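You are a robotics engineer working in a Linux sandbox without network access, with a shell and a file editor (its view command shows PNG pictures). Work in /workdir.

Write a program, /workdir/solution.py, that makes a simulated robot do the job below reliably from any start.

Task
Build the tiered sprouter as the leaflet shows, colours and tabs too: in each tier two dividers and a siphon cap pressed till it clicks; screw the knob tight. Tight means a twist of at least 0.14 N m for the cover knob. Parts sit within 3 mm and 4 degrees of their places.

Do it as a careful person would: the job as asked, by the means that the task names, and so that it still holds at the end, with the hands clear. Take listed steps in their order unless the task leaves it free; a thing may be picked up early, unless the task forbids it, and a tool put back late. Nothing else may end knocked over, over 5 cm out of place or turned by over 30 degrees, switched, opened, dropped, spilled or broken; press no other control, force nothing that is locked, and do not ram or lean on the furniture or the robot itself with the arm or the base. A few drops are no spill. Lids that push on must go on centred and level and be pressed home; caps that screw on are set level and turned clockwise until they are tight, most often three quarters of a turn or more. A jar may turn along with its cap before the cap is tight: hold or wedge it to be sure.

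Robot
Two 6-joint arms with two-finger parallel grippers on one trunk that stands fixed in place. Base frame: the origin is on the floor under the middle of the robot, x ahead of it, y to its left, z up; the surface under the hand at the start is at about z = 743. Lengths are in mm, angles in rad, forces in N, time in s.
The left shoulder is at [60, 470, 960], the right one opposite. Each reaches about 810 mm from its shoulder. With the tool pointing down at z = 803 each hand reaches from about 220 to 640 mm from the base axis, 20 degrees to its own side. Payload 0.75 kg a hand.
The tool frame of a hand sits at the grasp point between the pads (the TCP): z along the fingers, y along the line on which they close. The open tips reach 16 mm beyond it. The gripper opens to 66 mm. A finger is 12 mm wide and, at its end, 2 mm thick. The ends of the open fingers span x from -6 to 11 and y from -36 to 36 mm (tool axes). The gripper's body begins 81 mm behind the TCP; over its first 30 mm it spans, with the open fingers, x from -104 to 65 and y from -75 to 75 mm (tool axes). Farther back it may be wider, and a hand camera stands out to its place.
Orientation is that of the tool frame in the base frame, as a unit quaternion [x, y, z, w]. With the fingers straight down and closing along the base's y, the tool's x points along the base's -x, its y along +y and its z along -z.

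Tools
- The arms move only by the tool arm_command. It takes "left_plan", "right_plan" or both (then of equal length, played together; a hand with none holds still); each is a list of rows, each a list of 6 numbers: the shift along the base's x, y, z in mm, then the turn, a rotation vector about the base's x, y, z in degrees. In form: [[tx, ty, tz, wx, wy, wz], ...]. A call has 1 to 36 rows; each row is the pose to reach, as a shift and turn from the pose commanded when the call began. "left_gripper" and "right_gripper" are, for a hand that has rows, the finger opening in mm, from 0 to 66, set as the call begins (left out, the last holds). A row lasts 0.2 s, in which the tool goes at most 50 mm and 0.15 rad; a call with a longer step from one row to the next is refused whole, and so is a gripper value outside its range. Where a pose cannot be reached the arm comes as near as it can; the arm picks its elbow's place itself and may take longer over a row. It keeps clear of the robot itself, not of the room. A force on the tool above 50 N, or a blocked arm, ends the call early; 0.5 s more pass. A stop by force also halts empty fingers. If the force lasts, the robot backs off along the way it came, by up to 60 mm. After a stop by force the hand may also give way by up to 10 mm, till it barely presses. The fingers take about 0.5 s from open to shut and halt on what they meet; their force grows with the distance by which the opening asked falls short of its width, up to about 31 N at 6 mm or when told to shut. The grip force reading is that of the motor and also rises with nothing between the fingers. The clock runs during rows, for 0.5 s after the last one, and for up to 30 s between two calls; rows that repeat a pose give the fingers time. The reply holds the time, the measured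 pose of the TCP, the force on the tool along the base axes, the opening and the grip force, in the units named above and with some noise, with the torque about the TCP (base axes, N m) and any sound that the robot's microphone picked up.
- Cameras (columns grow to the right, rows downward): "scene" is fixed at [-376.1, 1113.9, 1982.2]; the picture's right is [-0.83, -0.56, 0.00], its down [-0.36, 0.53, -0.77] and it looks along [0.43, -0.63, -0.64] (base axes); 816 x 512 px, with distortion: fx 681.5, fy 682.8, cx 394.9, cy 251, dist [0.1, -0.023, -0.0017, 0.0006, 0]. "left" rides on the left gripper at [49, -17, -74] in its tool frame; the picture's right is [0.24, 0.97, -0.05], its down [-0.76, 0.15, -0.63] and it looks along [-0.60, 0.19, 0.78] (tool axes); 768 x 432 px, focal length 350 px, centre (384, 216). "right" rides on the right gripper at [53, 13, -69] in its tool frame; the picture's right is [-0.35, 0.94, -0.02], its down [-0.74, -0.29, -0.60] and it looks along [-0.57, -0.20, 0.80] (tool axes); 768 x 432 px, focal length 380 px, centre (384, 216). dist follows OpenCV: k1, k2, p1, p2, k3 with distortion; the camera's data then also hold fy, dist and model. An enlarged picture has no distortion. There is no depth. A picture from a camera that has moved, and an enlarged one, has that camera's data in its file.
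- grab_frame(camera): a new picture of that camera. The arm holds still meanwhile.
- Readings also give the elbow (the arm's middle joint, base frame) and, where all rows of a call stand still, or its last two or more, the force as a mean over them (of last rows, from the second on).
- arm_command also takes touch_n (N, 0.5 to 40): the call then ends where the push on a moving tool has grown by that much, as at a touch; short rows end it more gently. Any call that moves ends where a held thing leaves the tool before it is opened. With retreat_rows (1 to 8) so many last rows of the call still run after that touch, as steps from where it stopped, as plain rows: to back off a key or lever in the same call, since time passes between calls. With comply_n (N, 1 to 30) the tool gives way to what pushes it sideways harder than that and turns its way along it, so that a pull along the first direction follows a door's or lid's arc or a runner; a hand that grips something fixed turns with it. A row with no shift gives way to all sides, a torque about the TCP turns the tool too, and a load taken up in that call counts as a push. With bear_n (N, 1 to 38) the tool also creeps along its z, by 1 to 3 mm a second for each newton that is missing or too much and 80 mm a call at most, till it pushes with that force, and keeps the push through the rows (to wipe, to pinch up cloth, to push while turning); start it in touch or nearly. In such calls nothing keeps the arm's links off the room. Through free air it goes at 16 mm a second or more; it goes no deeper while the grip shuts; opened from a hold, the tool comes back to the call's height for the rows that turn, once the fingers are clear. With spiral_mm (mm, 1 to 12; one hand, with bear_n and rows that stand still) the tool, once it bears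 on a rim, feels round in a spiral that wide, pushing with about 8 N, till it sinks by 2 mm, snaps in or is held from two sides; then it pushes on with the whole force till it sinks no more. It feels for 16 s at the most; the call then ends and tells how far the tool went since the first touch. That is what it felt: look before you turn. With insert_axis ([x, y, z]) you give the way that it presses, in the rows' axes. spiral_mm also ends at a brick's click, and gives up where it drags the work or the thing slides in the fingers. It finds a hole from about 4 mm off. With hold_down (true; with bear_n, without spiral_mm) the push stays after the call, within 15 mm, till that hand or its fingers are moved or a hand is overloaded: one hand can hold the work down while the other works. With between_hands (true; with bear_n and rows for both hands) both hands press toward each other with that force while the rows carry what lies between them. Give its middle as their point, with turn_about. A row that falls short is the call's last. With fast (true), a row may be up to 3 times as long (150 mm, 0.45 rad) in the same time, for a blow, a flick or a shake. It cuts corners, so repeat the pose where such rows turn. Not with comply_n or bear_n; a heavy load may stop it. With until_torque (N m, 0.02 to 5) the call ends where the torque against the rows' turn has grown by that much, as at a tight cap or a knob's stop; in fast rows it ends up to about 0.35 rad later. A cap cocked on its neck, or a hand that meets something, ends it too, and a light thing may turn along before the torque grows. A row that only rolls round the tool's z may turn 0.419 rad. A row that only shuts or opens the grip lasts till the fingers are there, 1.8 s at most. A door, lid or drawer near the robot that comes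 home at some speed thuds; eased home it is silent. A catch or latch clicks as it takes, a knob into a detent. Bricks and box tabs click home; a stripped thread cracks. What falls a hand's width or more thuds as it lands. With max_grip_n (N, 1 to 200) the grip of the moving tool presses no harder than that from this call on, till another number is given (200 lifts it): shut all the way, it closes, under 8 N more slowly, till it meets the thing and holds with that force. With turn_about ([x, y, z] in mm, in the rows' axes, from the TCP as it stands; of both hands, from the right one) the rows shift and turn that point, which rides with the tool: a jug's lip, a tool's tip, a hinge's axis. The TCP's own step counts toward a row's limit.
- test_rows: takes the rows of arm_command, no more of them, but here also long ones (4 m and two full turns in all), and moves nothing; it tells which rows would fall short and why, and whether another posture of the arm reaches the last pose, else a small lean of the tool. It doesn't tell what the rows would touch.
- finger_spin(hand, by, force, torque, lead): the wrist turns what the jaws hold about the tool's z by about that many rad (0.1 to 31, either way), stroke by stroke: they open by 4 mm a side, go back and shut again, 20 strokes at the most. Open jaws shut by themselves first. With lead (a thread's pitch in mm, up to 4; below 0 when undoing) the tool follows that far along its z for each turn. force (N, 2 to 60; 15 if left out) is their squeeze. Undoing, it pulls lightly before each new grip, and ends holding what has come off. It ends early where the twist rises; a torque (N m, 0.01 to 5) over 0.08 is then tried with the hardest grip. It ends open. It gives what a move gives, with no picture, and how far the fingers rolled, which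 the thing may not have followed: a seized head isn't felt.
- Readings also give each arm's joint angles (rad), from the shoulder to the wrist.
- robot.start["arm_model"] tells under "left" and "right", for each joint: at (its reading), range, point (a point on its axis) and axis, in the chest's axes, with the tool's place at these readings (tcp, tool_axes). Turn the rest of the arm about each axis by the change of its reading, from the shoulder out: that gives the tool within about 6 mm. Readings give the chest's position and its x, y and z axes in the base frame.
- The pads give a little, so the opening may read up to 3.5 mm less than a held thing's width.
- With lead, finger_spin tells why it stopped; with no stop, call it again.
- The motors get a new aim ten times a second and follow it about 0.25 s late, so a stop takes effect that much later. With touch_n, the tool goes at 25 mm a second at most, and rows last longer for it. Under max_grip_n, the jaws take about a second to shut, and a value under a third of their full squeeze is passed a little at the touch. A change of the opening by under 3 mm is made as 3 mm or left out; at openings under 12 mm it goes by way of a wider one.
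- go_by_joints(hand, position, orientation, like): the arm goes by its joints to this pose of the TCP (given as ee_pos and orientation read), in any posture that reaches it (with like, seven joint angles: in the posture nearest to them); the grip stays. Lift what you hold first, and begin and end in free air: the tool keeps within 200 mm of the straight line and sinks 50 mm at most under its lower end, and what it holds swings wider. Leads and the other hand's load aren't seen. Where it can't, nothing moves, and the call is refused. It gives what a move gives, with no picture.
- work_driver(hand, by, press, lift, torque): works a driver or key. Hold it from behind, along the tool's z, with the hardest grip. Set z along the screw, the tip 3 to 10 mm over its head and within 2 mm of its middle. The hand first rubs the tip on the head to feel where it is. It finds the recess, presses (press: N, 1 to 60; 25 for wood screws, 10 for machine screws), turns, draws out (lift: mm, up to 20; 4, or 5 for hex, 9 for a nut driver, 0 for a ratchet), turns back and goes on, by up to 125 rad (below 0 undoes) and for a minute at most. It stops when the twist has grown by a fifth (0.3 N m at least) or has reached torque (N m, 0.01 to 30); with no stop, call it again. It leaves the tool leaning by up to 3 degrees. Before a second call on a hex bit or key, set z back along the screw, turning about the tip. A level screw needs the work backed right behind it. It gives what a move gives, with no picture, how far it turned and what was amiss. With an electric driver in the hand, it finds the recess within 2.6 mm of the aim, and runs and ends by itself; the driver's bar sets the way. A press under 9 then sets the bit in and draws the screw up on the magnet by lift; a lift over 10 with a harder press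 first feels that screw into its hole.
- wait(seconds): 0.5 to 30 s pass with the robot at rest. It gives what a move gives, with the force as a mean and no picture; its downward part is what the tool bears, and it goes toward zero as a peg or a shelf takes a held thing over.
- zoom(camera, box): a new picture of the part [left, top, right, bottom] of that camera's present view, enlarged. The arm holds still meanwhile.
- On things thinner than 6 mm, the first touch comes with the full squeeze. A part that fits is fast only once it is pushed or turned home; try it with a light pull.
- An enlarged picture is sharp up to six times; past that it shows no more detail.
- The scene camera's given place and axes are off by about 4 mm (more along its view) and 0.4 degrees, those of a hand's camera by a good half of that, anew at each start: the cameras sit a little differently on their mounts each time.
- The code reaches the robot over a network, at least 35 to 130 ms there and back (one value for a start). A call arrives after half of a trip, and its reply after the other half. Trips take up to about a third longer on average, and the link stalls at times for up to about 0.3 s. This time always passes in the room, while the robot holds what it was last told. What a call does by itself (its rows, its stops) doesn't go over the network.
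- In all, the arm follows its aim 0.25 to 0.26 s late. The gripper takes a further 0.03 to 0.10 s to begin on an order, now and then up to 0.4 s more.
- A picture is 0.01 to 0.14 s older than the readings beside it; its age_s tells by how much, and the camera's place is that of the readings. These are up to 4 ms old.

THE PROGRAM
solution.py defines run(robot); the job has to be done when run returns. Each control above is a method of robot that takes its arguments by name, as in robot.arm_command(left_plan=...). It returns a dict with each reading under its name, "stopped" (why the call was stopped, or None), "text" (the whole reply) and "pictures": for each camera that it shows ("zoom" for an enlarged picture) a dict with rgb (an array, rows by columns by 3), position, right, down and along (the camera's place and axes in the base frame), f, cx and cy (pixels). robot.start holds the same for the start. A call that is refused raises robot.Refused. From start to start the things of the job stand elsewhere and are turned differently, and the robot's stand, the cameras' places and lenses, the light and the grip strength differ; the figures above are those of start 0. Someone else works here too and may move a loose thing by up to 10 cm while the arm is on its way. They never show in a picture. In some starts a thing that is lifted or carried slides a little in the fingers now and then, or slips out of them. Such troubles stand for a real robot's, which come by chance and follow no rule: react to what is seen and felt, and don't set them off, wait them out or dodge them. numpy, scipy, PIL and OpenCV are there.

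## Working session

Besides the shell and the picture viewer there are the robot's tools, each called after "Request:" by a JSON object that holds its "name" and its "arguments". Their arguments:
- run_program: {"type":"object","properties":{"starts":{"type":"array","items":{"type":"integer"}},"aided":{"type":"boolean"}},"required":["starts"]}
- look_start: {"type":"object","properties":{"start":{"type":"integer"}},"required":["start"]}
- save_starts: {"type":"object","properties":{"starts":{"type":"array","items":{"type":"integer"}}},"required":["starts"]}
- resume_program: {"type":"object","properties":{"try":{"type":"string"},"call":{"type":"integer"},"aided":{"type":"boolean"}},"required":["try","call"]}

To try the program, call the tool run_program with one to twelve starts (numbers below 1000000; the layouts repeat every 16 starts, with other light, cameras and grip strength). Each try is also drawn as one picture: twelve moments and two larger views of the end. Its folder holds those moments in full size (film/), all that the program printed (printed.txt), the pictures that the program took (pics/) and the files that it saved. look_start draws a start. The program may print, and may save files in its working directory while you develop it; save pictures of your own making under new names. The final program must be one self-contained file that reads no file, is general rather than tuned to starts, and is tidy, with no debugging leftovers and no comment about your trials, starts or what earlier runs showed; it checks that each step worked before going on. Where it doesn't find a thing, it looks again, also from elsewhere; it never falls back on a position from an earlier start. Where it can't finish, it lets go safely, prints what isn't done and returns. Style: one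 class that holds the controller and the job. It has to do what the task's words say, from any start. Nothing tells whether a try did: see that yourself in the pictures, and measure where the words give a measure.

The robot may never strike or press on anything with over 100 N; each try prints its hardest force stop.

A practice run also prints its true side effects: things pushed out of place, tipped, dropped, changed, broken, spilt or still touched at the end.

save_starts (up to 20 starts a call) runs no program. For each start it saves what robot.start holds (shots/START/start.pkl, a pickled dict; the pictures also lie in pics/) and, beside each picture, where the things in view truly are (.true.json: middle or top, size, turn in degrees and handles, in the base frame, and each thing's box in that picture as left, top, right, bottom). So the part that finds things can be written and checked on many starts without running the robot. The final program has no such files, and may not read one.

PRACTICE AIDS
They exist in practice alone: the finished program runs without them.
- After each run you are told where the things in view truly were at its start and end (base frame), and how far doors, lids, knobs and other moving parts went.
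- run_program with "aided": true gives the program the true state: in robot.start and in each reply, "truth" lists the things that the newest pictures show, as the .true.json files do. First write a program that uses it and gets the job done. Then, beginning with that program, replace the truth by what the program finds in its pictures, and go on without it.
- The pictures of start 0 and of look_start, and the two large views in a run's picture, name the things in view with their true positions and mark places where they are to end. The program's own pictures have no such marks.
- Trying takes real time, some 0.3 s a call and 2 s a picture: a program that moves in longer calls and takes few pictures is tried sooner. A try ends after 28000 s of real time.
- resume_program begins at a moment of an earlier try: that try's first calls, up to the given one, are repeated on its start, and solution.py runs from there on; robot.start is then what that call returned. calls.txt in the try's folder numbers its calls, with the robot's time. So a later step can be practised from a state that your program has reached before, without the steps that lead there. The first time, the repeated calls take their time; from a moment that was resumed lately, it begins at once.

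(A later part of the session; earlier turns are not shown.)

```bash
cd /workdir; cat dev/p5.py | head -300
```

```text
    # ------------------------------------------------------------ choosing grips and places

    def holds(self, thing):
        """Ways to take a thing as it lies: tool poses in its frame, and the width that each spans."""
        model, pose = thing.model, self.pose(thing)
        if model.twins is not None or lean(pose) < .3:
            grips = self.sized(model.grips) @ shift(*-TIP)
            if thing.parent in self.arms:
                beside = apply(inv(self.pose(thing.parent)) @ pose @ grips, [TIP, (0, 0, -30)])[..., X] - TIP[X]
                grips = grips[abs(beside).min(1) > 40]
            return grips, np.full(len(grips), model.across * self.size())
        tilts = np.arange(-45, 46, 7.5)
        heading = np.arctan2(pose[Y, Z], pose[X, Z])
        yaws = around(16 if lean(pose) > 2.8 else 4 if abs(lean(pose) - pi / 2) < .3 else 2)
        tips = shift((5 * abs(np.sin(radians(tilts))) - 6) * np.tan(radians(tilts))) @ pinches(shift(z=-6), tilts)
        grips = product(inv(pose) @ shift(*self.middle(thing)), turn(Z, heading + yaws), tips @ shift(*-TIP))
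        return grips, np.where(abs(grips[:, Z, Y]) > .7, model.height, model.across) * self.size()

    @staticmethod
    def in_hand(thing, grips):
        """The grips, with a round thing's frame turned about its axis so that it lines up with the fingers."""
        if thing.model.twins is not None:
            return grips
        roll = np.where(abs(grips[:, Z, Y]) > .7, np.arctan2(grips[:, Y, Z], grips[:, X, Z]),
                        np.arctan2(-grips[:, X, Y], grips[:, Y, Y]))
        return turn(Z, -roll) @ grips

    def effort(self, arm, poses):
        """The cost of holding the tool at the poses and a little above them."""
        return ((self.solve(arm, poses)[1] + self.solve(arm, shift(z=45) @ poses)[1]) / 2 + 2 * (pi - lean(poses)) ** 2
                + norm(poses[:, :2, 3] - arm.shoulder[:2], axis=1) / 500)

    def crowding(self, arm, poses, opening, thing):
        room = self.clearance(arm, poses, opening, but=thing)
        return (np.maximum(7 - room.fingers, 0) / 4) ** 3 + (np.maximum(16 - room.body, 0) / 8) ** 3

    def plan(self, thing, goals, costs=0., limit=25., but=None):
        """The cheapest way to carry the thing to one of the goal poses, with any free arm but one, or None.

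        The more often a grip on the thing has failed, the more the choice varies.
        """
        takes, widths = self.holds(thing)
        grips, best = self.in_hand(thing, takes), Record(cost=limit, arm=None)
        gapes = widths + thing.model.gape - thing.model.across
        for arm, gape in [(arm, gape) for arm in self.arms if not arm.held and arm is not but for gape in set(gapes)]:
            taking = np.where(gapes == gape, self.effort(arm, self.pose(thing) @ takes), np.inf)
            taking += min(thing.fumbles, 3) * np.random.default_rng(thing.fumbles).random(len(takes))
            usable = np.flatnonzero(taking < best.cost)
            taking[usable] += self.crowding(arm, self.pose(thing) @ takes[usable], gape, thing)
            totals = np.resize(costs, len(goals))[:, None] + taking
            pairs = np.argwhere((totals < best.cost) & (goals[:, Z, :3] @ grips[:, :3, Z].T < -.1))
            leaves = goals[pairs[:, 0]] @ grips[pairs[:, 1]]
            totals = totals[tuple(pairs.T)] + self.effort(arm, leaves)
            for batch in np.array_split(np.argsort(totals), len(totals) // 60 + 1):
                if not len(batch) or totals[batch[0]] >= best.cost:
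                    break
                totals[batch] += self.crowding(arm, leaves[batch], gape, thing)
                if totals[batch].min() < best.cost:
                    goal, grip = pairs[batch[totals[batch].argmin()]]
                    best = Record(cost=totals[batch].min(), arm=arm, thing=thing, goal=goals[goal], gape=gape,
                                  take=takes[grip], grip=grips[grip], width=widths[grip])
        return best if best.arm else None

    def room_round(self, points, but):
        """How far points lie, seen from above, from all known things but one."""
        taken = np.zeros(CELLS.shape[:2], 'u1')
        for thing in self.known():
            if thing is not but:
                fill_hull(taken, ((apply(self.placing(thing), thing.model.corners)[:, :2] - MAP_LOW) / MAP_CELL)[:, ::-1], 1)
        return self.distance_to(taken > 0, points)

    def evenness(self, points):
        """How far the bare table or the bare board reaches round the points."""
        return np.max([self.distance_to(self.ground_votes.argmax(0) != kind, points) for kind in (TABLE, BOARD)], 0)

    def free_spots(self, thing, arm):
        """A few places on even, bare ground in easy reach of the arm."""
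        kinds, even = self.ground_votes.argmax(0), self.evenness(CELLS)
        cost = (6 * ramp(even, 30, 8) ** 2 + 3 * ramp(self.room_round(CELLS, thing), 90, 0) ** 2
                + 9 * ramp(self.beyond(CELLS), 0, 60) ** 2 + norm(CELLS - self.middle(thing)[:2], axis=2) / 400)
        reach = norm(CELLS - arm.shoulder[:2], axis=2)
        cost += ((reach - 390) / 130) ** 2
        cost[(even < 10) | (reach > 560)] = np.inf
        spots, costs = [], []
        while len(spots) < 5 and np.isfinite(cost).any():
            cell = np.unravel_index(cost.argmin(), cost.shape)
            spots.append(shift(*CELLS[cell], self.level(self.board if kinds[cell] == BOARD else self.table)))
            costs.append(cost[cell])
            cost[norm(CELLS - CELLS[cell], axis=2) < 45] = np.inf
        return np.reshape(spots, (-1, 4, 4)), np.array(costs)

    def resting_places(self, thing, arm):
        """Poses in which to let a thing go on the ground, those into which it settles from them, and their costs."""
        spots, costs = self.free_spots(thing, arm)
        leans = radians([(0, 0), (-8, 0), (8, 0), (-16, 0), (16, 0), (-90, -90), (90, 90), (-105, -90), (105, 90)])
        leans = leans if thing.model.twins is None else leans[:1]
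        goals, rests = (product(spots, turn(Z, around(12)), turn(Y, angles)) for angles in leans.T)
        for poses in (goals, rests):
            poses[:, Z, 3] += poses[:, Z, 3] - apply(self.placing(thing, poses), thing.model.corners)[..., Z].min(1)
        points = apply(self.placing(thing, rests), np.vstack([thing.model.corners * share for share in (.35, .7, 1)]))
        return goals, rests, (np.repeat(costs, 12 * len(leans)) + 15 * (lean(goals) - lean(rests)) ** 2
                              + 30 * ramp(self.room_round(points, thing).min(1), 20, 0)
                              + 10 * ramp(self.evenness(points).min(1), 10, 0))

    def site_cost(self, poses):
        """How awkward it would be for the arms to build on a base at these poses."""
        left, right = (norm(poses[:, :2, 3] - arm.shoulder[:2], axis=1) for arm in self.arms)
        crosswise = abs((unit(poses[:, :2, 3] - self.right.shoulder[:2]) * poses[:, :2, X]).sum(1))
        rim = apply(self.placing(self.base, poses), np.vstack([rounded(78, 58, 6, 0)[::4], circle(58, 0, count=4)]))
        return ((np.maximum(left - 510, 0) / 35) ** 2 + 2 * ramp(left, 535, 550) + (np.maximum(right - 560, 0) / 70) ** 2
                + (np.maximum(right - 540, 0) * crosswise / 25) ** 2 + 12 * ramp(np.minimum(left, right), 530, 560) ** 2
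                + 4 * ramp(self.room_round(rim, self.base).min(1), 35, 0) ** 2)

    def sites(self):
        """Poses for the base on bare table, and their costs."""
        here = self.pose(self.base)
        under = gap_to(BASE, apply(inv(self.placing(self.base)), np.dstack([CELLS, CELLS[..., 0] * 0 + here[Z, 3]]))) < 10
        blocked = (self.ground_votes.argmax(0) != TABLE) & ~under | (self.ground_votes.argmax(0) == BOARD) & ~under
        blocked = cv2.morphologyEx(blocked.astype('u1'), cv2.MORPH_OPEN, np.ones((5, 5))) > 0
        poses = product(shift(*np.meshgrid(np.arange(280, 520, 10), np.arange(-100, 130, 10)), here[Z, 3]),
                        turn(Z, around(24)))
        corners = apply(self.placing(self.base, poses), block(np.linspace(-78, 78, 9), np.linspace(-58, 58, 7), (0,)))
        costs = (self.site_cost(poses) + 20 * ramp(self.distance_to(blocked, corners).min(1), 14, -2) ** 2
                 + 20 * ramp(self.beyond(poses[:, :3, 3]), -55, -20) ** 2
                 + norm(poses[:, :3, 3] - here[:3, 3], axis=1) / 200 + .3 * (1 - poses[:, :3, X] @ here[:3, X]))
        order = np.argsort(costs)[:40]
        return poses[order], costs[order]

    # ------------------------------------------------------------ handling

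    def make_way(self, arm, pose):
        """Takes the other hand away if it is empty and near the pose."""
        other = self.other(arm)
        if not other.held and norm((apply(self.pose(other), (0, 0, -90)) - apply(pose, (0, 0, -90)))[:2]) < 200:
            self.park(other)

    def pick(self, move):
        """Takes the thing from the ground or the other hand. False if it has gone or isn't in the fingers."""
        arm, thing, giver = move.arm, move.thing, move.thing.parent
        pose = self.pose(thing) @ move.take
        up = unit((0, 0, 1) - pose[Z, Y] * pose[:3, Y])
        self.make_way(arm, pose)
        self.travel(arm, shift(*15 * up) @ pose @ shift(z=-42), OPEN)
        for height in (24, 0):
            least = .63 if height and thing.model is DIVIDER else .55
            seen = self.track(thing, [self.look(arm, [thing])], (1.5, 1.5, .3, 0, 0, .02), least)
            thing.doubted = bool(height) and not (seen or thing.doubted)
            if thing.doubted:
                self.lose(thing)
                return False
            self.glide(arm, shift(*height * up) @ self.pose(thing) @ move.take, tries=3, tolerance=.8, opening=move.gape)
        if norm((self.pose(thing) @ move.take - self.pose(arm))[:3, 3]) < 7:
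            self.grip(arm, 0)
        if not max(.4 * move.width, move.width - 4) < arm.width < 1.05 * move.width + 2.8:
            self.grip(arm, move.gape)
            self.glide(arm, shift(*40 * up) @ self.pose(arm))
            thing.fumbles += 1
            self.lose(thing)
            return False
        arm.held, arm.move, move.origin, move.bias = thing, move, self.pose(thing), arm.bias.copy()
        self.put(thing, arm, self.pose(arm) @ inv(move.grip), thing.model.play, apply(self.pose(arm), TIP))
        if giver in self.arms:
            self.release(giver.move)
            giver.held = None
            self.glide(giver, self.pose(giver) @ shift(z=-50))
            self.park(giver)
        self.glide(arm, shift(z=25) @ self.pose(arm), tries=3, tolerance=4)
        return self.holding(move)

    def holding(self, move):
        """Whether the thing is still between the fingers."""
        if move.arm.held and move.arm.width < .5 * move.width:
            move.arm.held = None
            self.lose(move.thing)
        return move.arm.held is not None

    def carrying(self, move, pose):
        """The tool's pose that gives the held thing this one, or as nearly as level as the arm can reach."""
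        grip = inv(self.pose(move.thing)) @ self.pose(move.arm)
        swing = change_between(pose @ grip, pose @ move.grip) * (0, 0, 0, 1, 1, 1)
        poses = np.array([nudged(pose, share * swing) @ grip for share in np.linspace(0, 1, 9)])
        return poses[np.argmax(np.r_[np.isfinite(self.solve(move.arm, poses[:-1])[1]), True])]

    def let_go(self, move, parent, pose, deviations):
        arm = move.arm
        self.release(move)
        arm.held, arm.bias = None, move.bias
        self.put(move.thing, parent, pose, deviations)
        self.glide(arm, shift(z=45) @ self.pose(arm))

    def set_down(self, move, rest):
        """Puts the held thing on the ground at the goal, from where it settles into the resting pose."""
        arm, thing = move.arm, move.thing
        self.make_way(arm, self.carrying(move, move.goal))
        self.travel(arm, self.carrying(move, shift(z=18) @ move.goal))
        if not self.holding(move):
            return False
        if thing.model not in (BASE, DIVIDER):
            self.track_held(thing, [self.look(arm, [thing])])
        self.glide(arm, self.carrying(move, shift(z=6) @ move.goal))
        self.glide(arm, self.carrying(move, shift(z=-1.5) @ move.goal), .1, free=False)
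        level = np.inf
        while (move.goal @ move.grip)[Z, 3] + 4 < self.level(arm) < level - 2:
            level = self.level(arm)
            self.sink(arm, 4)
        surface, rise, _ = self.resting(thing)
        self.let_go(move, surface, rest, (3, 3, min(rise, 1.5), .005, .005, .05))
        self.anchor(thing, arm.camera)
        self.grip(arm, OPEN)
        if not self.track(thing, [self.look(arm, [thing])], least=.7):
            self.lose(thing)
        return thing.known

    def put_back(self, arm):
        """Sets what the arm holds down where it came from; a divider, whose rack is narrow, goes on bare ground."""
        if arm.held:
            move = arm.move
            move.goal = move.origin
            if move.thing.model is DIVIDER:
                goals, _, costs = self.resting_places(move.thing, arm)
                costs += self.effort(arm, goals @ move.grip) + self.crowding(arm, goals @ move.grip, move.gape, move.thing)
                move.goal = goals[costs.argmin()]
            self.set_down(move, move.goal)

    def stand_by(self, move):
        """Puts the free hand where it sees the support and is out of the working hand's way."""
        watcher = self.other(move.arm)
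        point = apply(self.placing(move.support), (0, 0, -15 if move.thing is self.knob else 30))
        self.make_way(watcher, shift(*point) @ DOWN)
        sweep = turn(Z, around(10 if move.thing is self.knob else 1))
        move.arm.bound_for = product(shift(z=(0, 45, 90)), self.over(move), sweep, move.grip)
        corners = move.thing.model.corners
        details = apply(self.placing(move.thing, self.over(move)), block(*np.linspace(corners.min(0), corners.max(0), 3).T))
        self.view_from(watcher, point, 310, 40, self.outward(watcher, point), details)
        move.arm.bound_for = []

    def watcher(self, move):
        """The free arm, back at its post if it had to make way."""
        if self.other(move.arm).parked:
            self.stand_by(move)
        return self.other(move.arm)

    def find_stack(self, move):
        """Makes sure, before the working hand shades it, of where the stack stands."""
        watcher = self.watcher(move)
        for least, elevation, swing in ((.55, 55, 0), (.45, 65, .7), (.4, 50, -.7), (.35, 75, 0)):
            self.loosen(self.base, SKID)
            if self.track(move.support, [self.look(watcher, [move.support])], least=least):
                return
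            point = self.middle(move.support)
            self.view_from(watcher, point, 380, elevation, self.outward(watcher, point) + swing)
            view, memory = self.look(watcher), self.remember(self.base)
            self.loosen(self.base, (40, 40, 0, 0, 0, .2))
            if not self.relocate(move.support, view, 140):
                self.recall(self.base, memory)
                self.loosen(self.base, 4 * SKID)
                self.track(move.support, [view])
            self.stand_by(move)
        raise RuntimeError(f'the {move.support.name} was not found again')

    def watch(self, move, touched=False):
        """Measures with both cameras how the thing stands to its support. False if it isn't seen."""
        views = [self.look(arm, [move.support, move.thing], 10) for arm in (self.watcher(move), move.arm)]
        slack = 4 if touched and move.thing.model is not TIER else 1
        found = self.track_held(move.thing, views, slack) if move.arm.held else self.track(move.thing, views, least=.45)
        if found and move.support is not self.base:
            for slack, least in ((.8 if touched else .2, .4), (3, .65)):
                memory = self.remember(self.base)
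                self.loosen(self.base, slack * SKID)
                if self.track(move.support, views, least=least):
                    return True
            self.recall(self.base, memory)
        return found

    def over(self, move, height=0.):
        """The thing's pose at some height over its place."""
        return self.pose(move.support) @ shift(z=height * self.size()) @ move.place

    def misfit(self, move):
        """How far the thing is beside its place, how high over it its highest foot is, and how much it leans."""
        model, miss = move.thing.model, change_between(self.over(move), self.pose(move.thing))
        corners = apply(inv(self.over(move)) @ self.placing(move.thing), model.corners)
        return Record(aside=norm(miss[:2]) + (model.twins is not None) * model.radius * abs(miss[5]) / 2,
                      height=miss[Z] / self.size(), top=(corners[:, Z] / self.size() - model.corners[:, Z]).max(),
                      lean=norm(miss[3:5]))

    def steer(self, move, height, pace, aside=UPRIGHT, **options):
        self.glide(move.arm, self.carrying(move, self.over(move, height) @ aside), pace, **options)

    def line_up(self, move, height, aside, touched):
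        """Brings the held thing, by sight, level and to some height over its place. False if it is lost or stays askew."""
        for _ in range(3):
            self.steer(move, height, .2, aside, tries=2, tolerance=1)
            if not (self.holding(move) and self.watch(move, touched)):
                break
            if self.misfit(move).aside < 3 and self.misfit(move).lean < .03:
                break
        return self.holding(move) and self.misfit(move).lean < .08
```

```bash
cd /workdir; sed -n 300,548p dev/p5.py; cat dev/p6.py
```

```text
    def close_in(self, move, gate, aside):
        """Brings the held thing, by the joint readings, to where sinking a little takes it through the gate."""
        slope = at_point(joint_twists(links(move.arm.shoulder, move.arm.joints)), self.over(move, gate)[:3, 3])[:3, 1]
        drift = slope[:2] / slope[Z]
        for step in range(7):
            miss = change_between(self.over(move, gate) @ aside, self.pose(move.thing))
            if step and norm(miss[:2] - drift * miss[Z]) + move.thing.model.radius * abs(miss[5]) / 2 < .45 + .05 * step:
                break
            above = np.clip(miss[Z] - 1.2, 2, 5)
            self.glide(move.arm, self.carrying(move, shift(*drift * above, above) @ self.over(move, gate) @ aside), .1)

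    def knob_caught(self, move):
        """Whether the held knob has caught on its thread: then the cover follows a light pull."""
        arm, start = move.arm, self.pose(move.arm)
        self.glide(arm, shift(z=4) @ start, .05, tries=2, tolerance=.6, free=False)
        lift, level, memory = self.level(arm) - start[Z, 3], self.level(self.cover), self.remember(self.cover)
        self.track(self.cover, [self.look(one, [self.cover]) for one in self.arms], (.7, .7, 4, .02, .02, .005), .4)
        rise = self.level(self.cover) - level
        self.recall(self.cover, memory)
        self.glide(arm, start, .05, free=False)
        return rise > max(lift / 2, 1)

    def is_past(self, move, gate):
        """Whether the held thing has got below the height at which its way is narrow."""
        if self.misfit(move).top < gate - 1 or move.thing is self.knob:
            self.watch(move, True)
        return self.misfit(move).top < gate - 1.8 or (move.thing is self.knob and self.knob_caught(move))

    def thread(self, move, gate, spread):
        """Tries, a little differently each time, to get the held thing through a narrow part of its way."""
        for attempt, aside in enumerate(shift(*spread * FEELERS.T)):
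            if not self.line_up(move, gate + 6, aside, attempt > 0):
                return False
            self.close_in(move, gate, aside)
            self.sink(move.arm, self.misfit(move).height - gate + 5)
            for depth, radius in zip((3.3, 2.6, 2.6, 2.6), (*move.thing.model.stirs, 0)):
                if not self.holding(move):
                    return False
                if (self.misfit(move).height < gate - depth or not radius) and self.is_past(move, gate):
                    return True
                if radius:
                    back = (self.over(move) @ aside - self.pose(move.thing))[:2, 3]
                    self.stir(move.arm, radius, (*.7 * back, -.6))
        return False

    def lower(self, move, attempt):
        """Brings the held thing down to its place. Later attempts feel round more widely and need less to be seen."""
        gates, spread = move.thing.model.gates, SPREADS[attempt] * (1.6 if move.thing in self.large else 1)
        self.travel(move.arm, self.carrying(move, self.over(move, gates[0] + 22)))
        if not (self.holding(move) and (self.watch(move) or attempt)):
            return False
        if not all(self.thread(move, gate, spread) for gate in gates):
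            return False
        if move.thing is self.knob:
            return True
        self.steer(move, -1.5, .08, free=False)
        for push in (12, 17):
            if self.holding(move) and self.misfit(move).height > 2.5:
                self.bear(move.arm, push)
        return self.holding(move) and self.misfit(move).height < 3.2

    def snap(self, arm):
        """Pushes down harder and harder till a click is heard, or till the fingers slide."""
        level = self.level(arm)
        for push in (16, 23, 30, 36, 41):
            if not self.clicked() and not arm.adrift and self.level(arm) > level - 4:
                self.bear(arm, push)

    def clicked(self):
        return 'snap' in self.sounds or 'click' in self.sounds

    def approach(self, move):
        """Brings the handier hand, as upright as it can be, over a thing that stands in its place."""
        grips = self.holds(move.thing)[0]
        poses = self.over(move) @ grips
        costs = np.array([self.solve(arm, shift(z=12) @ poses)[1] + self.crowding(arm, poses, move.gape, move.thing)
                          + 20 * (pi - lean(poses)) + (arm is not move.arm) for arm in self.arms])
        side, grip = np.unravel_index(costs.argmin(), costs.shape)
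        changed, move.arm, move.grip = self.arms[side] is not move.arm, self.arms[side], grips[grip]
        if changed:
            self.stand_by(move)
        self.travel(move.arm, self.over(move, 45) @ move.grip, move.gape)

    def press(self, move, push):
        """Presses on a cap's bevel with both fingertips, which centre on it and drive it down as they close."""
        arm, pose = move.arm, self.over(move, 10.5) @ move.grip
        self.glide(arm, shift(z=8) @ pose, tries=2, tolerance=1, opening=22 * self.size())
        self.glide(arm, pose, .1, tries=4)
        self.grip(arm, 13 * self.size())
        self.sink(arm, 5)
        for force in (12, push):
            self.bear(arm, force)
        self.grip(arm, 9.5 * self.size())
        self.snap(arm)
        if arm.force[Z] > 14:
            self.bear(arm, 10)
        self.grip(arm, 14 * self.size())
        self.release(move)
        self.glide(arm, shift(z=35) @ pose)

    def click_home(self, move):
        """Presses the held cap, which is on its stem, till it clicks: in the grip, then from above."""
        self.snap(move.arm)
        self.let_go(move, move.support, self.over(move), (.5, .5, .5, .008, .008, 0))
        for push in (15, 21, 27, 18, 31):
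            if self.clicked():
                return True
            self.approach(move)
            self.find_stack(move)
            if not self.watch(move, True):
                self.lose(move.thing)
                return False
            self.press(move, push)
        return self.clicked()

    def watch_knob(self, move):
        """Measures the stack, which may have turned along, and the knob's height. False if the knob isn't seen."""
        views = [self.look(self.watcher(move), [*self.tiers, self.knob], 20), self.look(move.arm)]
        for thing in (*self.tiers, self.cover):
            self.put(thing, thing.parent, self.pose(thing.parent) @ thing.place, SEATED)
        turning = np.eye(len(self.state))[self.base.at[5]]
        for slack, angle in ((2, 0), (4, 0), (10, -.12), (10, -.3), (20, -.5), (20, -.7)):
            self.loosen(self.base, slack * SKID)
            if self.track(self.cover, views, guess=angle * turning):
                break
        for tier in self.tiers[:0:-1]:
            self.track(tier, views[:1], least=.4)
        return self.track(self.knob, views, (.1, .1, 1, 0, 0, 0), .5)

    def shear(self):
        """The shift that would bring the cover straight over the middle tier."""
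        return (self.pose(self.tiers[1]) - self.pose(self.cover))[:3, 3] * (1, 1, 0)

    def take_knob(self, move, roll):
        """Grips the knob on its stud with the wrist at this roll, drawing it a little toward the stack's middle."""
        arm, shear = move.arm, self.shear()
        pose = shift(*shear / max(1.3, norm(shear))) @ self.over(move, self.misfit(move).height) @ move.grip
        self.follow(arm, [np.r_[arm.joints[:5], roll]])
        self.glide(arm, pose @ turn(Z, roll - self.solve(arm, pose)[0][5]), tries=4, tolerance=.6)
        self.grip(arm, 0)

    def release(self, move):
        self.follow(move.arm, [move.arm.joints], free=False)
        self.grip(move.arm, move.gape)

    def roll(self, arm, angle):
        """Turns the wrist clockwise and returns the twist that is felt."""
        self.send(arm, [arm.aim + (0, 0, 0, 0, 0, angle)])
        return self.reply[f'{arm.name}_torque'][Z]

    def stroke(self, move, idle):
        """Turns the knob as far as the wrist goes, in short steps when its seat is near. True once it resists."""
        arm = move.arm
        step = 2 * ROLL / (3 if self.misfit(move).height > 2.8 else 24)
        self.sink(arm, 1.5)
        for _ in range(round((ROLL - arm.joints[5]) / step)):
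            if self.roll(arm, step) > idle + .06 and np.mean([self.roll(arm, .02) for _ in range(2)]) > idle + .05:
                return True
        return False

    def tighten(self, move, idle):
        """Twists the seated knob, and bears down if need be so that the stack does not turn along. True once tight."""
        arm, twists, level, width = move.arm, [0, 0], self.level(move.arm), move.arm.width
        for more in (0, 7, 0, 6, 6):
            if arm.joints[5] > ROLL or self.level(arm) < level - 6 or arm.width < width - 1:
                break
            if more:
                self.bear(arm, arm.force[Z] + more, 0)
            twists += [self.roll(arm, .04) - idle for _ in range(3)]
            if np.mean(twists[-3:]) > 1.5 * TIGHT:
                break
        return np.convolve(twists, np.ones(3) / 3).max() > 1.25 * TIGHT

    def straighten(self, move):
        """Takes up the play that the turning has left in the stack, whose lower half has given way like its upper."""
        beyond = self.shear() / 2
        for _ in range(3):
            if norm(self.shear() + beyond) > 1.1:
                self.take_knob(move, np.clip(move.arm.joints[5], -2, 2))
                self.watch_knob(move)
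                if norm(self.shear() + beyond) > .9:
                    self.glide(move.arm, shift(*self.shear() + beyond) @ self.pose(move.arm), .05, tries=2, free=False)
                self.release(move)
                self.watch_knob(move)

    def screw(self, move):
        """Lets go of the knob on its stud and screws it down, stroke by stroke. False if it has come off."""
        self.let_go(move, self.cover, self.over(move, 7), (.3, .3, 1.5, .01, .01, 0))
        self.approach(move)
        if pi - lean(move.grip) > .01:
            raise RuntimeError('the knob is too far away to be turned')
        arm, seen, tight, idle = move.arm, self.watch_knob(move), False, None
        for _ in range(14):
            if tight or not seen:
                break
            self.take_knob(move, -ROLL)
            idle = np.mean([self.roll(arm, .04) for _ in range(6)][1:]) if idle is None else idle
            tight = self.stroke(move, idle) and self.tighten(move, idle)
            self.release(move)
            seen = self.watch_knob(move)
            tight = tight and self.misfit(move).height < 1.2
        if tight:
            self.straighten(move)
        self.release(move)
        self.glide(arm, shift(z=45) @ self.pose(arm))
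        if not (tight or seen):
            self.lose(self.knob)
        elif not tight:
            raise RuntimeError('the knob does not screw down tight')
        return tight

    def hold_aside(self, move):
        """Takes the held thing away from over the stack."""
        arm, point = move.arm, self.middle(move.support)
        if norm((self.middle(move.thing) - point)[:2]) < 130:
            clear = move.thing.model.gates[0] + 25
            self.glide(arm, shift(z=max(clear - self.misfit(move).height, 0)) @ self.pose(arm), .15)
            poses = shift(*180 * unit((arm.shoulder - point)[:2]), (0, 30, 60, 90)) @ self.over(move, clear) @ move.grip
            room = self.clearance(arm, poses, arm.width, move.thing)
            self.travel(arm, poses[np.minimum(room.fingers, room.body).clip(max=20).argmax()])

    def seat(self, move, attempt):
        """Sets the held thing into its place, or back on the ground if it won't go in. Tells whether it sits right."""
        arm, thing = move.arm, move.thing
        self.sounds = ''
        self.hold_aside(move)
        self.find_stack(move)
        if not (arm.held and self.lower(move, attempt)):
            if arm.held:
                self.hold_aside(move)
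            self.put_back(arm)
            return False
        if thing is self.knob:
            return self.screw(move)
        if thing.model is CAP:
            return self.click_home(move)
        self.let_go(move, move.support, self.pose(thing), (1, 1, 1.5, .02, .02, .01))
        self.grip(arm, OPEN)
        if not self.watch(move, True):
            self.view_from(arm, self.middle(thing), 250, 60)
            self.loosen(thing, (2, 2, 3, .05, .05, .03))
            if not self.watch(move, True):
                return False
        if self.misfit(move).aside > 6.5 or self.misfit(move).top > 4:
            return False
        aside = change_between(self.over(move), self.pose(thing)) * (.7, .7, 0, 0, 0, .7)
        self.put(thing, move.support, nudged(self.over(move), aside), SEATED)
        return True

    # ------------------------------------------------------------ the job

    def place_base(self):
        """Moves the base, if need be, to where both hands can work on it."""
        for _ in range(5):
            if not self.find(self.base):
                continue
            sites, costs = self.sites()
            if self.site_cost(self.pose(self.base)[None])[0] < costs[0] + .5:
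                return
            move = self.plan(self.base, sites, costs)
            if not move or (self.pick(move) and self.set_down(move, move.goal)):
                return
        raise RuntimeError('the base was not found')

    def gauge_base(self):
        """Lets each camera see the base from two sides, so that both arms agree on its place."""
        point = self.middle(self.base)
        for arm in sorted(self.arms, key=lambda arm: norm(self.pose(arm)[:3, 3] - point)):
            self.make_way(arm, shift(*point) @ DOWN)
            for swing in (-.7, .7):
                if self.view_from(arm, point, 240, 55, self.outward(arm, point) + swing):
                    self.track(self.base, [self.look(arm, [self.base])], least=.7)

    def plan_restaging(self, thing):
        """A way to move a thing to a handy spot: upright if it can be, else lying so that it can be stood up next."""
        arm = self.other(thing.parent) if thing.parent in self.arms else self.nearest_arm(self.middle(thing))
        goals, rests, costs = self.resting_places(thing, arm)
        if thing.model.twins is None:
            lying = rests[lean(rests) > 1]
            raising = product(shift(*self.middle(thing, lying).T) @ turn(Z, np.arctan2(lying[:, Y, Z], lying[:, X, Z])),
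                              turn(Y, radians(41)), BOTH_WAYS, DOWN @ shift(z=4) @ shift(*-TIP))
            raising = self.effort(arm, raising) + self.crowding(arm, raising, thing.model.gape, thing)
            costs[lean(rests) > 1] += 6 + raising.reshape(-1, 2).min(1)
        move = self.plan(thing, goals, costs, 50)
        if move:
            move.rest = rests[abs(goals - move.goal).sum((1, 2)).argmin()]
        return move

    def restage(self, things):
        """Moves the easiest of the things, none of which can be fitted from where it lies, to a better place."""
        move = min(filter(None, map(self.plan_restaging, things)), key=lambda move: move.cost, default=None)
        if things and not move:
            raise RuntimeError(f'the {things[0].name} cannot be reached')
        if move and self.pick(move):
            self.set_down(move, move.rest)

    def plan_offer(self, taker):
        """A way for the other arm to take the fallen divider by its edges and hold its upper edge out to the taker."""
        goals = product(shift(*np.meshgrid((340, 410), np.arange(-240, 241, 60), np.arange(860, 1020, 50))),
                        turn(Z, around(12)), turn(Y, -pi / 4))
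        takes = goals @ self.sized(LYING @ pinches(shift(z=14) @ turn(Z, pi / 2), 0)) @ shift(*-TIP)
        costs = (self.effort(taker, takes) + self.crowding(taker, takes, OPEN, self.fallen) + goals[:, Z, 3] / 100
                 + 3 * ramp(self.room_round(goals[:, :3, 3], self.fallen), 50, 0))
        return self.plan(self.fallen, goals, costs, 70, taker)

    def raise_divider(self, divider):
        """Looks for a divider that has fallen over, and stands it up again."""
        self.put(self.fallen, self.table, self.pose(divider), SKID)
        self.lose(self.fallen)
        if not self.find(self.fallen):
            return
        if lean(self.pose(self.fallen) @ LYING) > .8:
            move = min(filter(None, map(self.plan_offer, self.arms)), key=lambda move: move.cost, default=None)
            if not (move and self.pick(move) and self.travel(move.arm, self.carrying(move, move.goal))):
                return
            self.track_held(self.fallen, [self.look(move.arm, [self.fallen])])
        holder, self.fallen.known = self.fallen.parent, False
        for _ in range(3):
            self.put(divider, holder, self.pose(self.fallen) @ self.sized(LYING), FALLEN.play)
            if holder in self.arms:
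                self.restage([divider])
            if not (self.left.held or self.right.held):
                return
        self.lose(divider)
        self.put_back(holder)

    def choose(self, found, support, place):
        """The best way to bring one of the things to the place, or None."""
        moves = []
        for thing in found:
            if lean(self.pose(thing)) < .3:
                is_round = thing.model.twins is None
                goals = self.pose(support) @ self.sized(place) @ (turn(Z, around(24)) if is_round else thing.model.twins)
                watcher = self.other(self.nearest_arm(self.middle(thing)))
                hiding = (unit(goals[:, :2, 3] - watcher.shoulder[:2]) * goals[:, :2, Y]).sum(1) ** 2
                moves.append(self.plan(thing, goals, hiding * is_round))
        return min(filter(None, moves), key=lambda move: move.cost, default=None)

    def at_hand(self, choices, support):
        """The loose ones among the choices whose poses are sure; just that one, if one is already on the support."""
        loose = [thing for thing in choices if not thing.fitted]
        for thing in loose:
            if (thing.disturbed or not self.known(loose)) and not self.find(thing) and thing.model is DIVIDER:
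                self.raise_divider(thing)
        return [thing for thing in loose if thing.parent is support] or list(filter(self.find, self.known(loose)))

    def add(self, choices, support, place):
        """Fits one of the choices at a place on the support."""
        attempts = list(range(len(SPREADS)))
        for thing in (*choices, self.fallen):
            thing.missed = 0
        for _ in range(14):
            found = self.at_hand(choices, support)
            move = self.choose(found, support, place)
            if not move:
                self.restage(found)
                continue
            move.support, move.place = support, inv(self.pose(support)) @ move.goal
            self.stand_by(move)
            if move.thing.parent is support:
                self.find_stack(move)
            if self.pick(move) and self.seat(move, attempts.pop(0)):
                move.thing.fitted, move.thing.place = True, move.place
                return
            if not attempts:
                break
        raise RuntimeError(f'the {choices[0].model.name} could not be fitted')

    def steps(self):
        support, place = self.base, shift(z=36)
        for tier in self.tiers:
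            yield [tier], support, place
            yield self.dividers, tier, shift(-SLOT_X, 0, 8)
            yield self.dividers, tier, shift(SLOT_X, 0, 8)
            yield self.caps, tier, shift(STEM_X, 0, 10)
            support, place = tier, shift(z=34) @ turn(Z, pi)
        yield [self.cover], support, place
        yield [self.knob], self.cover, shift(z=21)

    def withdraw(self):
        """Puts back whatever is still held, and takes both hands away."""
        for arm in self.arms:
            with suppress(RuntimeError, self.robot.Refused):
                self.put_back(arm)
        for arm in self.arms:
            with suppress(self.robot.Refused):
                self.park(arm)

    def build(self):
        try:
            self.begin()
            self.survey()
            self.place_base()
            self.gauge_base()
            self.base.fitted = True
            for step in self.steps():
                self.add(*step)
            print('The sprouter is built and its knob is tight.')
        except (RuntimeError, self.robot.Refused) as trouble:
            missing = [thing.name for thing in self.parts if not thing.fitted]
            print(f'Stopped: {trouble}. Not fitted: {", ".join(missing)}.')
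        self.withdraw()


def run(robot):
    Builder(robot).build()
```

```bash
cd /workdir; for f in runs/0{57,58,59,60,61}_*/log.txt; do awk -v n=$f '/ press \./{p=1; printf "\n%s %s: ", substr(n,6,12), $1; k=0} p&&/ bear /{ if (k<7) { s=$0; sub(/.*bear /,"",s); sub(/ F .*/,"",s); sub(/moved /,"",s); gsub(/ +/," ",s); sub(/ z .*/,"",s); printf "%s; ", s}; k++ } p&&/heard: snap/{printf "SNAP "} /^#[0-9]+ t=.* (approach|add)/{p=0}' $f; done | cut -c1-260
```

```text
057_start136 #294: 12: [-0.8 -0.6 -0.7]; 15: [-0.1 -0.1 -0.1]; SNAP 
057_start136 #522: 12: [-0.2 -0.1 -0.9]; 15: [0. 0. 0.]; SNAP 
057_start136 #732: 12: [-0.5 0.1 -1.8]; 15: [ 0.5 -0. 0.2]; SNAP 
057_start137 #256: SNAP 12: [-1.4 -2.5 0.7]; 15: [-0.1 -0. -0.1]; 10: [-0.2 0.1 -0. ]; 
057_start137 #472: SNAP 12: [-1.8 1.3 0.7]; 15: [-0.6 0. 0.1]; 10: [ 0.1 -0.1 -0. ]; 
057_start137 #691: 12: [-1.5 0.1 -1.8]; 15: [0.9 0.3 0.4]; SNAP 
059_start140 #605: 12: [-0.1 0.1 -0.1]; 15: [-0.5 0.2 -0.3]; 16: [ 0.8 -0.7 2.1]; 
059_start140 #626: SNAP 12: [ 1.9 -6.4 1. ]; 21: [ 0.4 -0.6 -0.4]; 10: [-0.1 0.3 0.8]; 
059_start141 #423: 12: [-2. -0. -1.]; 15: [-0.1 0.1 0. ]; 16: [ 0. 0.1 -0. ]; 23: [-0.1 -0.1 -0.3]; SNAP 30: [ 0.1 -0. -0.4]; 10: [0.2 0.1 0.3]; 
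059_start149 #273: 12: [-0.4 -0.4 -0.8]; 15: [-0. -0.1 -0. ]; SNAP 
059_start149 #450: 12: [-0.5 -0.3 -0.8]; 15: [ 0. -0.1 -0.1]; 16: [ 0.3 -0.2 0.8]; SNAP 23: [-0.6 -0.4 -1.4]; 10: [ 0.6 -0.1 0.6]; 
059_start149 #648: SNAP 12: [-0.2 -3. 0.5]; 15: [-0. -0.1 -0. ]; 10: [-0.1 0.1 0.1]; 
060_start159 #319: 12: [-1.7 -0. -0.7]; 15: [-0.4 -0. 0. ]; 16: [-0.6 0. 0. ]; 23: [ 0.2 -0. -0. ]; 30: [ 0.3 -0.1 -0.1]; SNAP 36: [-0.1 0.3 -1. ]; 10: [3.4 0.3 2.7]; 
060_start159 #535: 12: [ 0.1 -0. -0.4]; 15: [ 0. 0.1 -0.1]; 16: [-0.1 0.1 0. ]; 23: [-0.1 0.1 -0.3]; SNAP 30: [-0.6 0. -0.5]; 10: [0. 0.1 0.2]; 
060_start159 #725: 12: [-0.1 0. -1.1]; 15: [-0.4 0.1 -0.6]; 16: [-0.5 0.2 0.2]; 23: [-0.1 0.3 -0.2]; SNAP 30: [-0.6 0.1 -0.7]; 10: [0. 0. 0.1]; 
060_start161 #668: 12: [-0.5 0.4 -1.1]; 15: [-0. 0.1 -0.1]; SNAP 
061_start162 #274: 12: [-0.6 -0. -0.8]; 15: [-0. -0.1 -0. ]; SNAP 
061_start162 #478: 12: [ 0. -0.1 -1. ]; 15: [-0.5 0.1 0. ]; SNAP 
061_start162 #671: 12: [-1.1 0.8 -0.2]; 15: [-0.2 0.1 0.1]; 
061_start162 #691: 12: [-1.4 -0.3 -0.9]; 21: [-0. -0.1 -0.3]; 16: [-0.1 0. 0.2]; 23: [ 0.1 0.1 -0.2]; SNAP 30: [ 0.4 0.2 -0.6]; 10: [1.7 1.1 2.5]; 
061_start169 #264: SNAP 12: [-0.5 -1. 0.7]; 15: [-0. -0.2 0. ]; 10: [-1. -0.1 0.1]; 
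061_start171 #266: 12: [-0.2 -0.4 -1. ]; 15: [-0.1 -0.3 -0.1]; 16: [-0. 0. 0.1]; 23: [-0. -0.1 -0.1]; SNAP 30: [ 0.1 0.1 -1. ]; 10: [0.8 0.7 1.2]; 
061_start171 #450: 12: [ -8. -0.6 -18.7]; 15: [ 0. -0.1 -0.1]; 16: [-0. -0.1 0. ]; 23: [-0. -0.2 -0.2]; 30: [ 0.2 0.1 -0. ]; 36: [-0.1 0.4 0.2]; 
061_start171 #474: 12: [ -7.8 -0.8 -18.4]; 21: [ 0.1 -0.3 -0.3]; 16: [0.1 0.2 0.1]; 23: [1.1 0. 0.1]; 30: [ 0. -0.4 -0.3]; 36: [-0. 0.2 0.1]; 41: [ 0.1 -0.1 -0.1]; 
061_start171 #499: 12: [ -6.5 -1.1 -14.6]; 27: [-0. -0.4 -0.3]; 16: [ 1.7 -0.3 1.4]; 23: [-0.3 -0.5 -1.5]; 30: [ 0.1 0. -0.1]; 36: [ 0.1 0.1 -0.2]; 41: [-0. -0.1 0.1]; 
061_start171 #524: 12: [-1.2 -0.3 -1.3]; 18: [0.4 0.3 0.2]; 16: [0.4 0. 0.4]; SNAP 23: [-2.2 -1.6 -1.4]; 10: [0.9 0.3 1.2]; 
061_start171 #717: 12: [-0.4 -0.5 -1.4]; 15: [ 0.1 0. -0. ]; SNAP 10: [ 0.2 0. -0. ]; 
061_start174 #286: 12: [-0.3 0.2 -1.4]; 15: [-0.6 0. -0.3]; 16: [0. 0. 0.]; 23: [-0.1 0.1 -0.1]; SNAP 30: [-0.2 0.2 -1. ]; 10: [ 0.1 -0. 0.1]; 
061_start174 #490: 12: [ 0.3 0.1 -1. ]; 15: [ 0. -0.1 0.1]; 16: [0. 0. 0.]; 23: [-0.1 0.1 -0.2]; SNAP 30: [-0.5 -0. -0.8]; 10: [ 0.1 -0.1 0.1]; 
061_start174 #688: 12: [-0.6 -0.1 -1.6]; 15: [ 0. -0.1 0. ]; 16: [ 0. -0.1 0. ]; 23: [ 0.1 -0.1 0. ]; SNAP 30: [ 0.5 0.2 -1.1]; 10: [5.5 0.7 6.3]; 
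```

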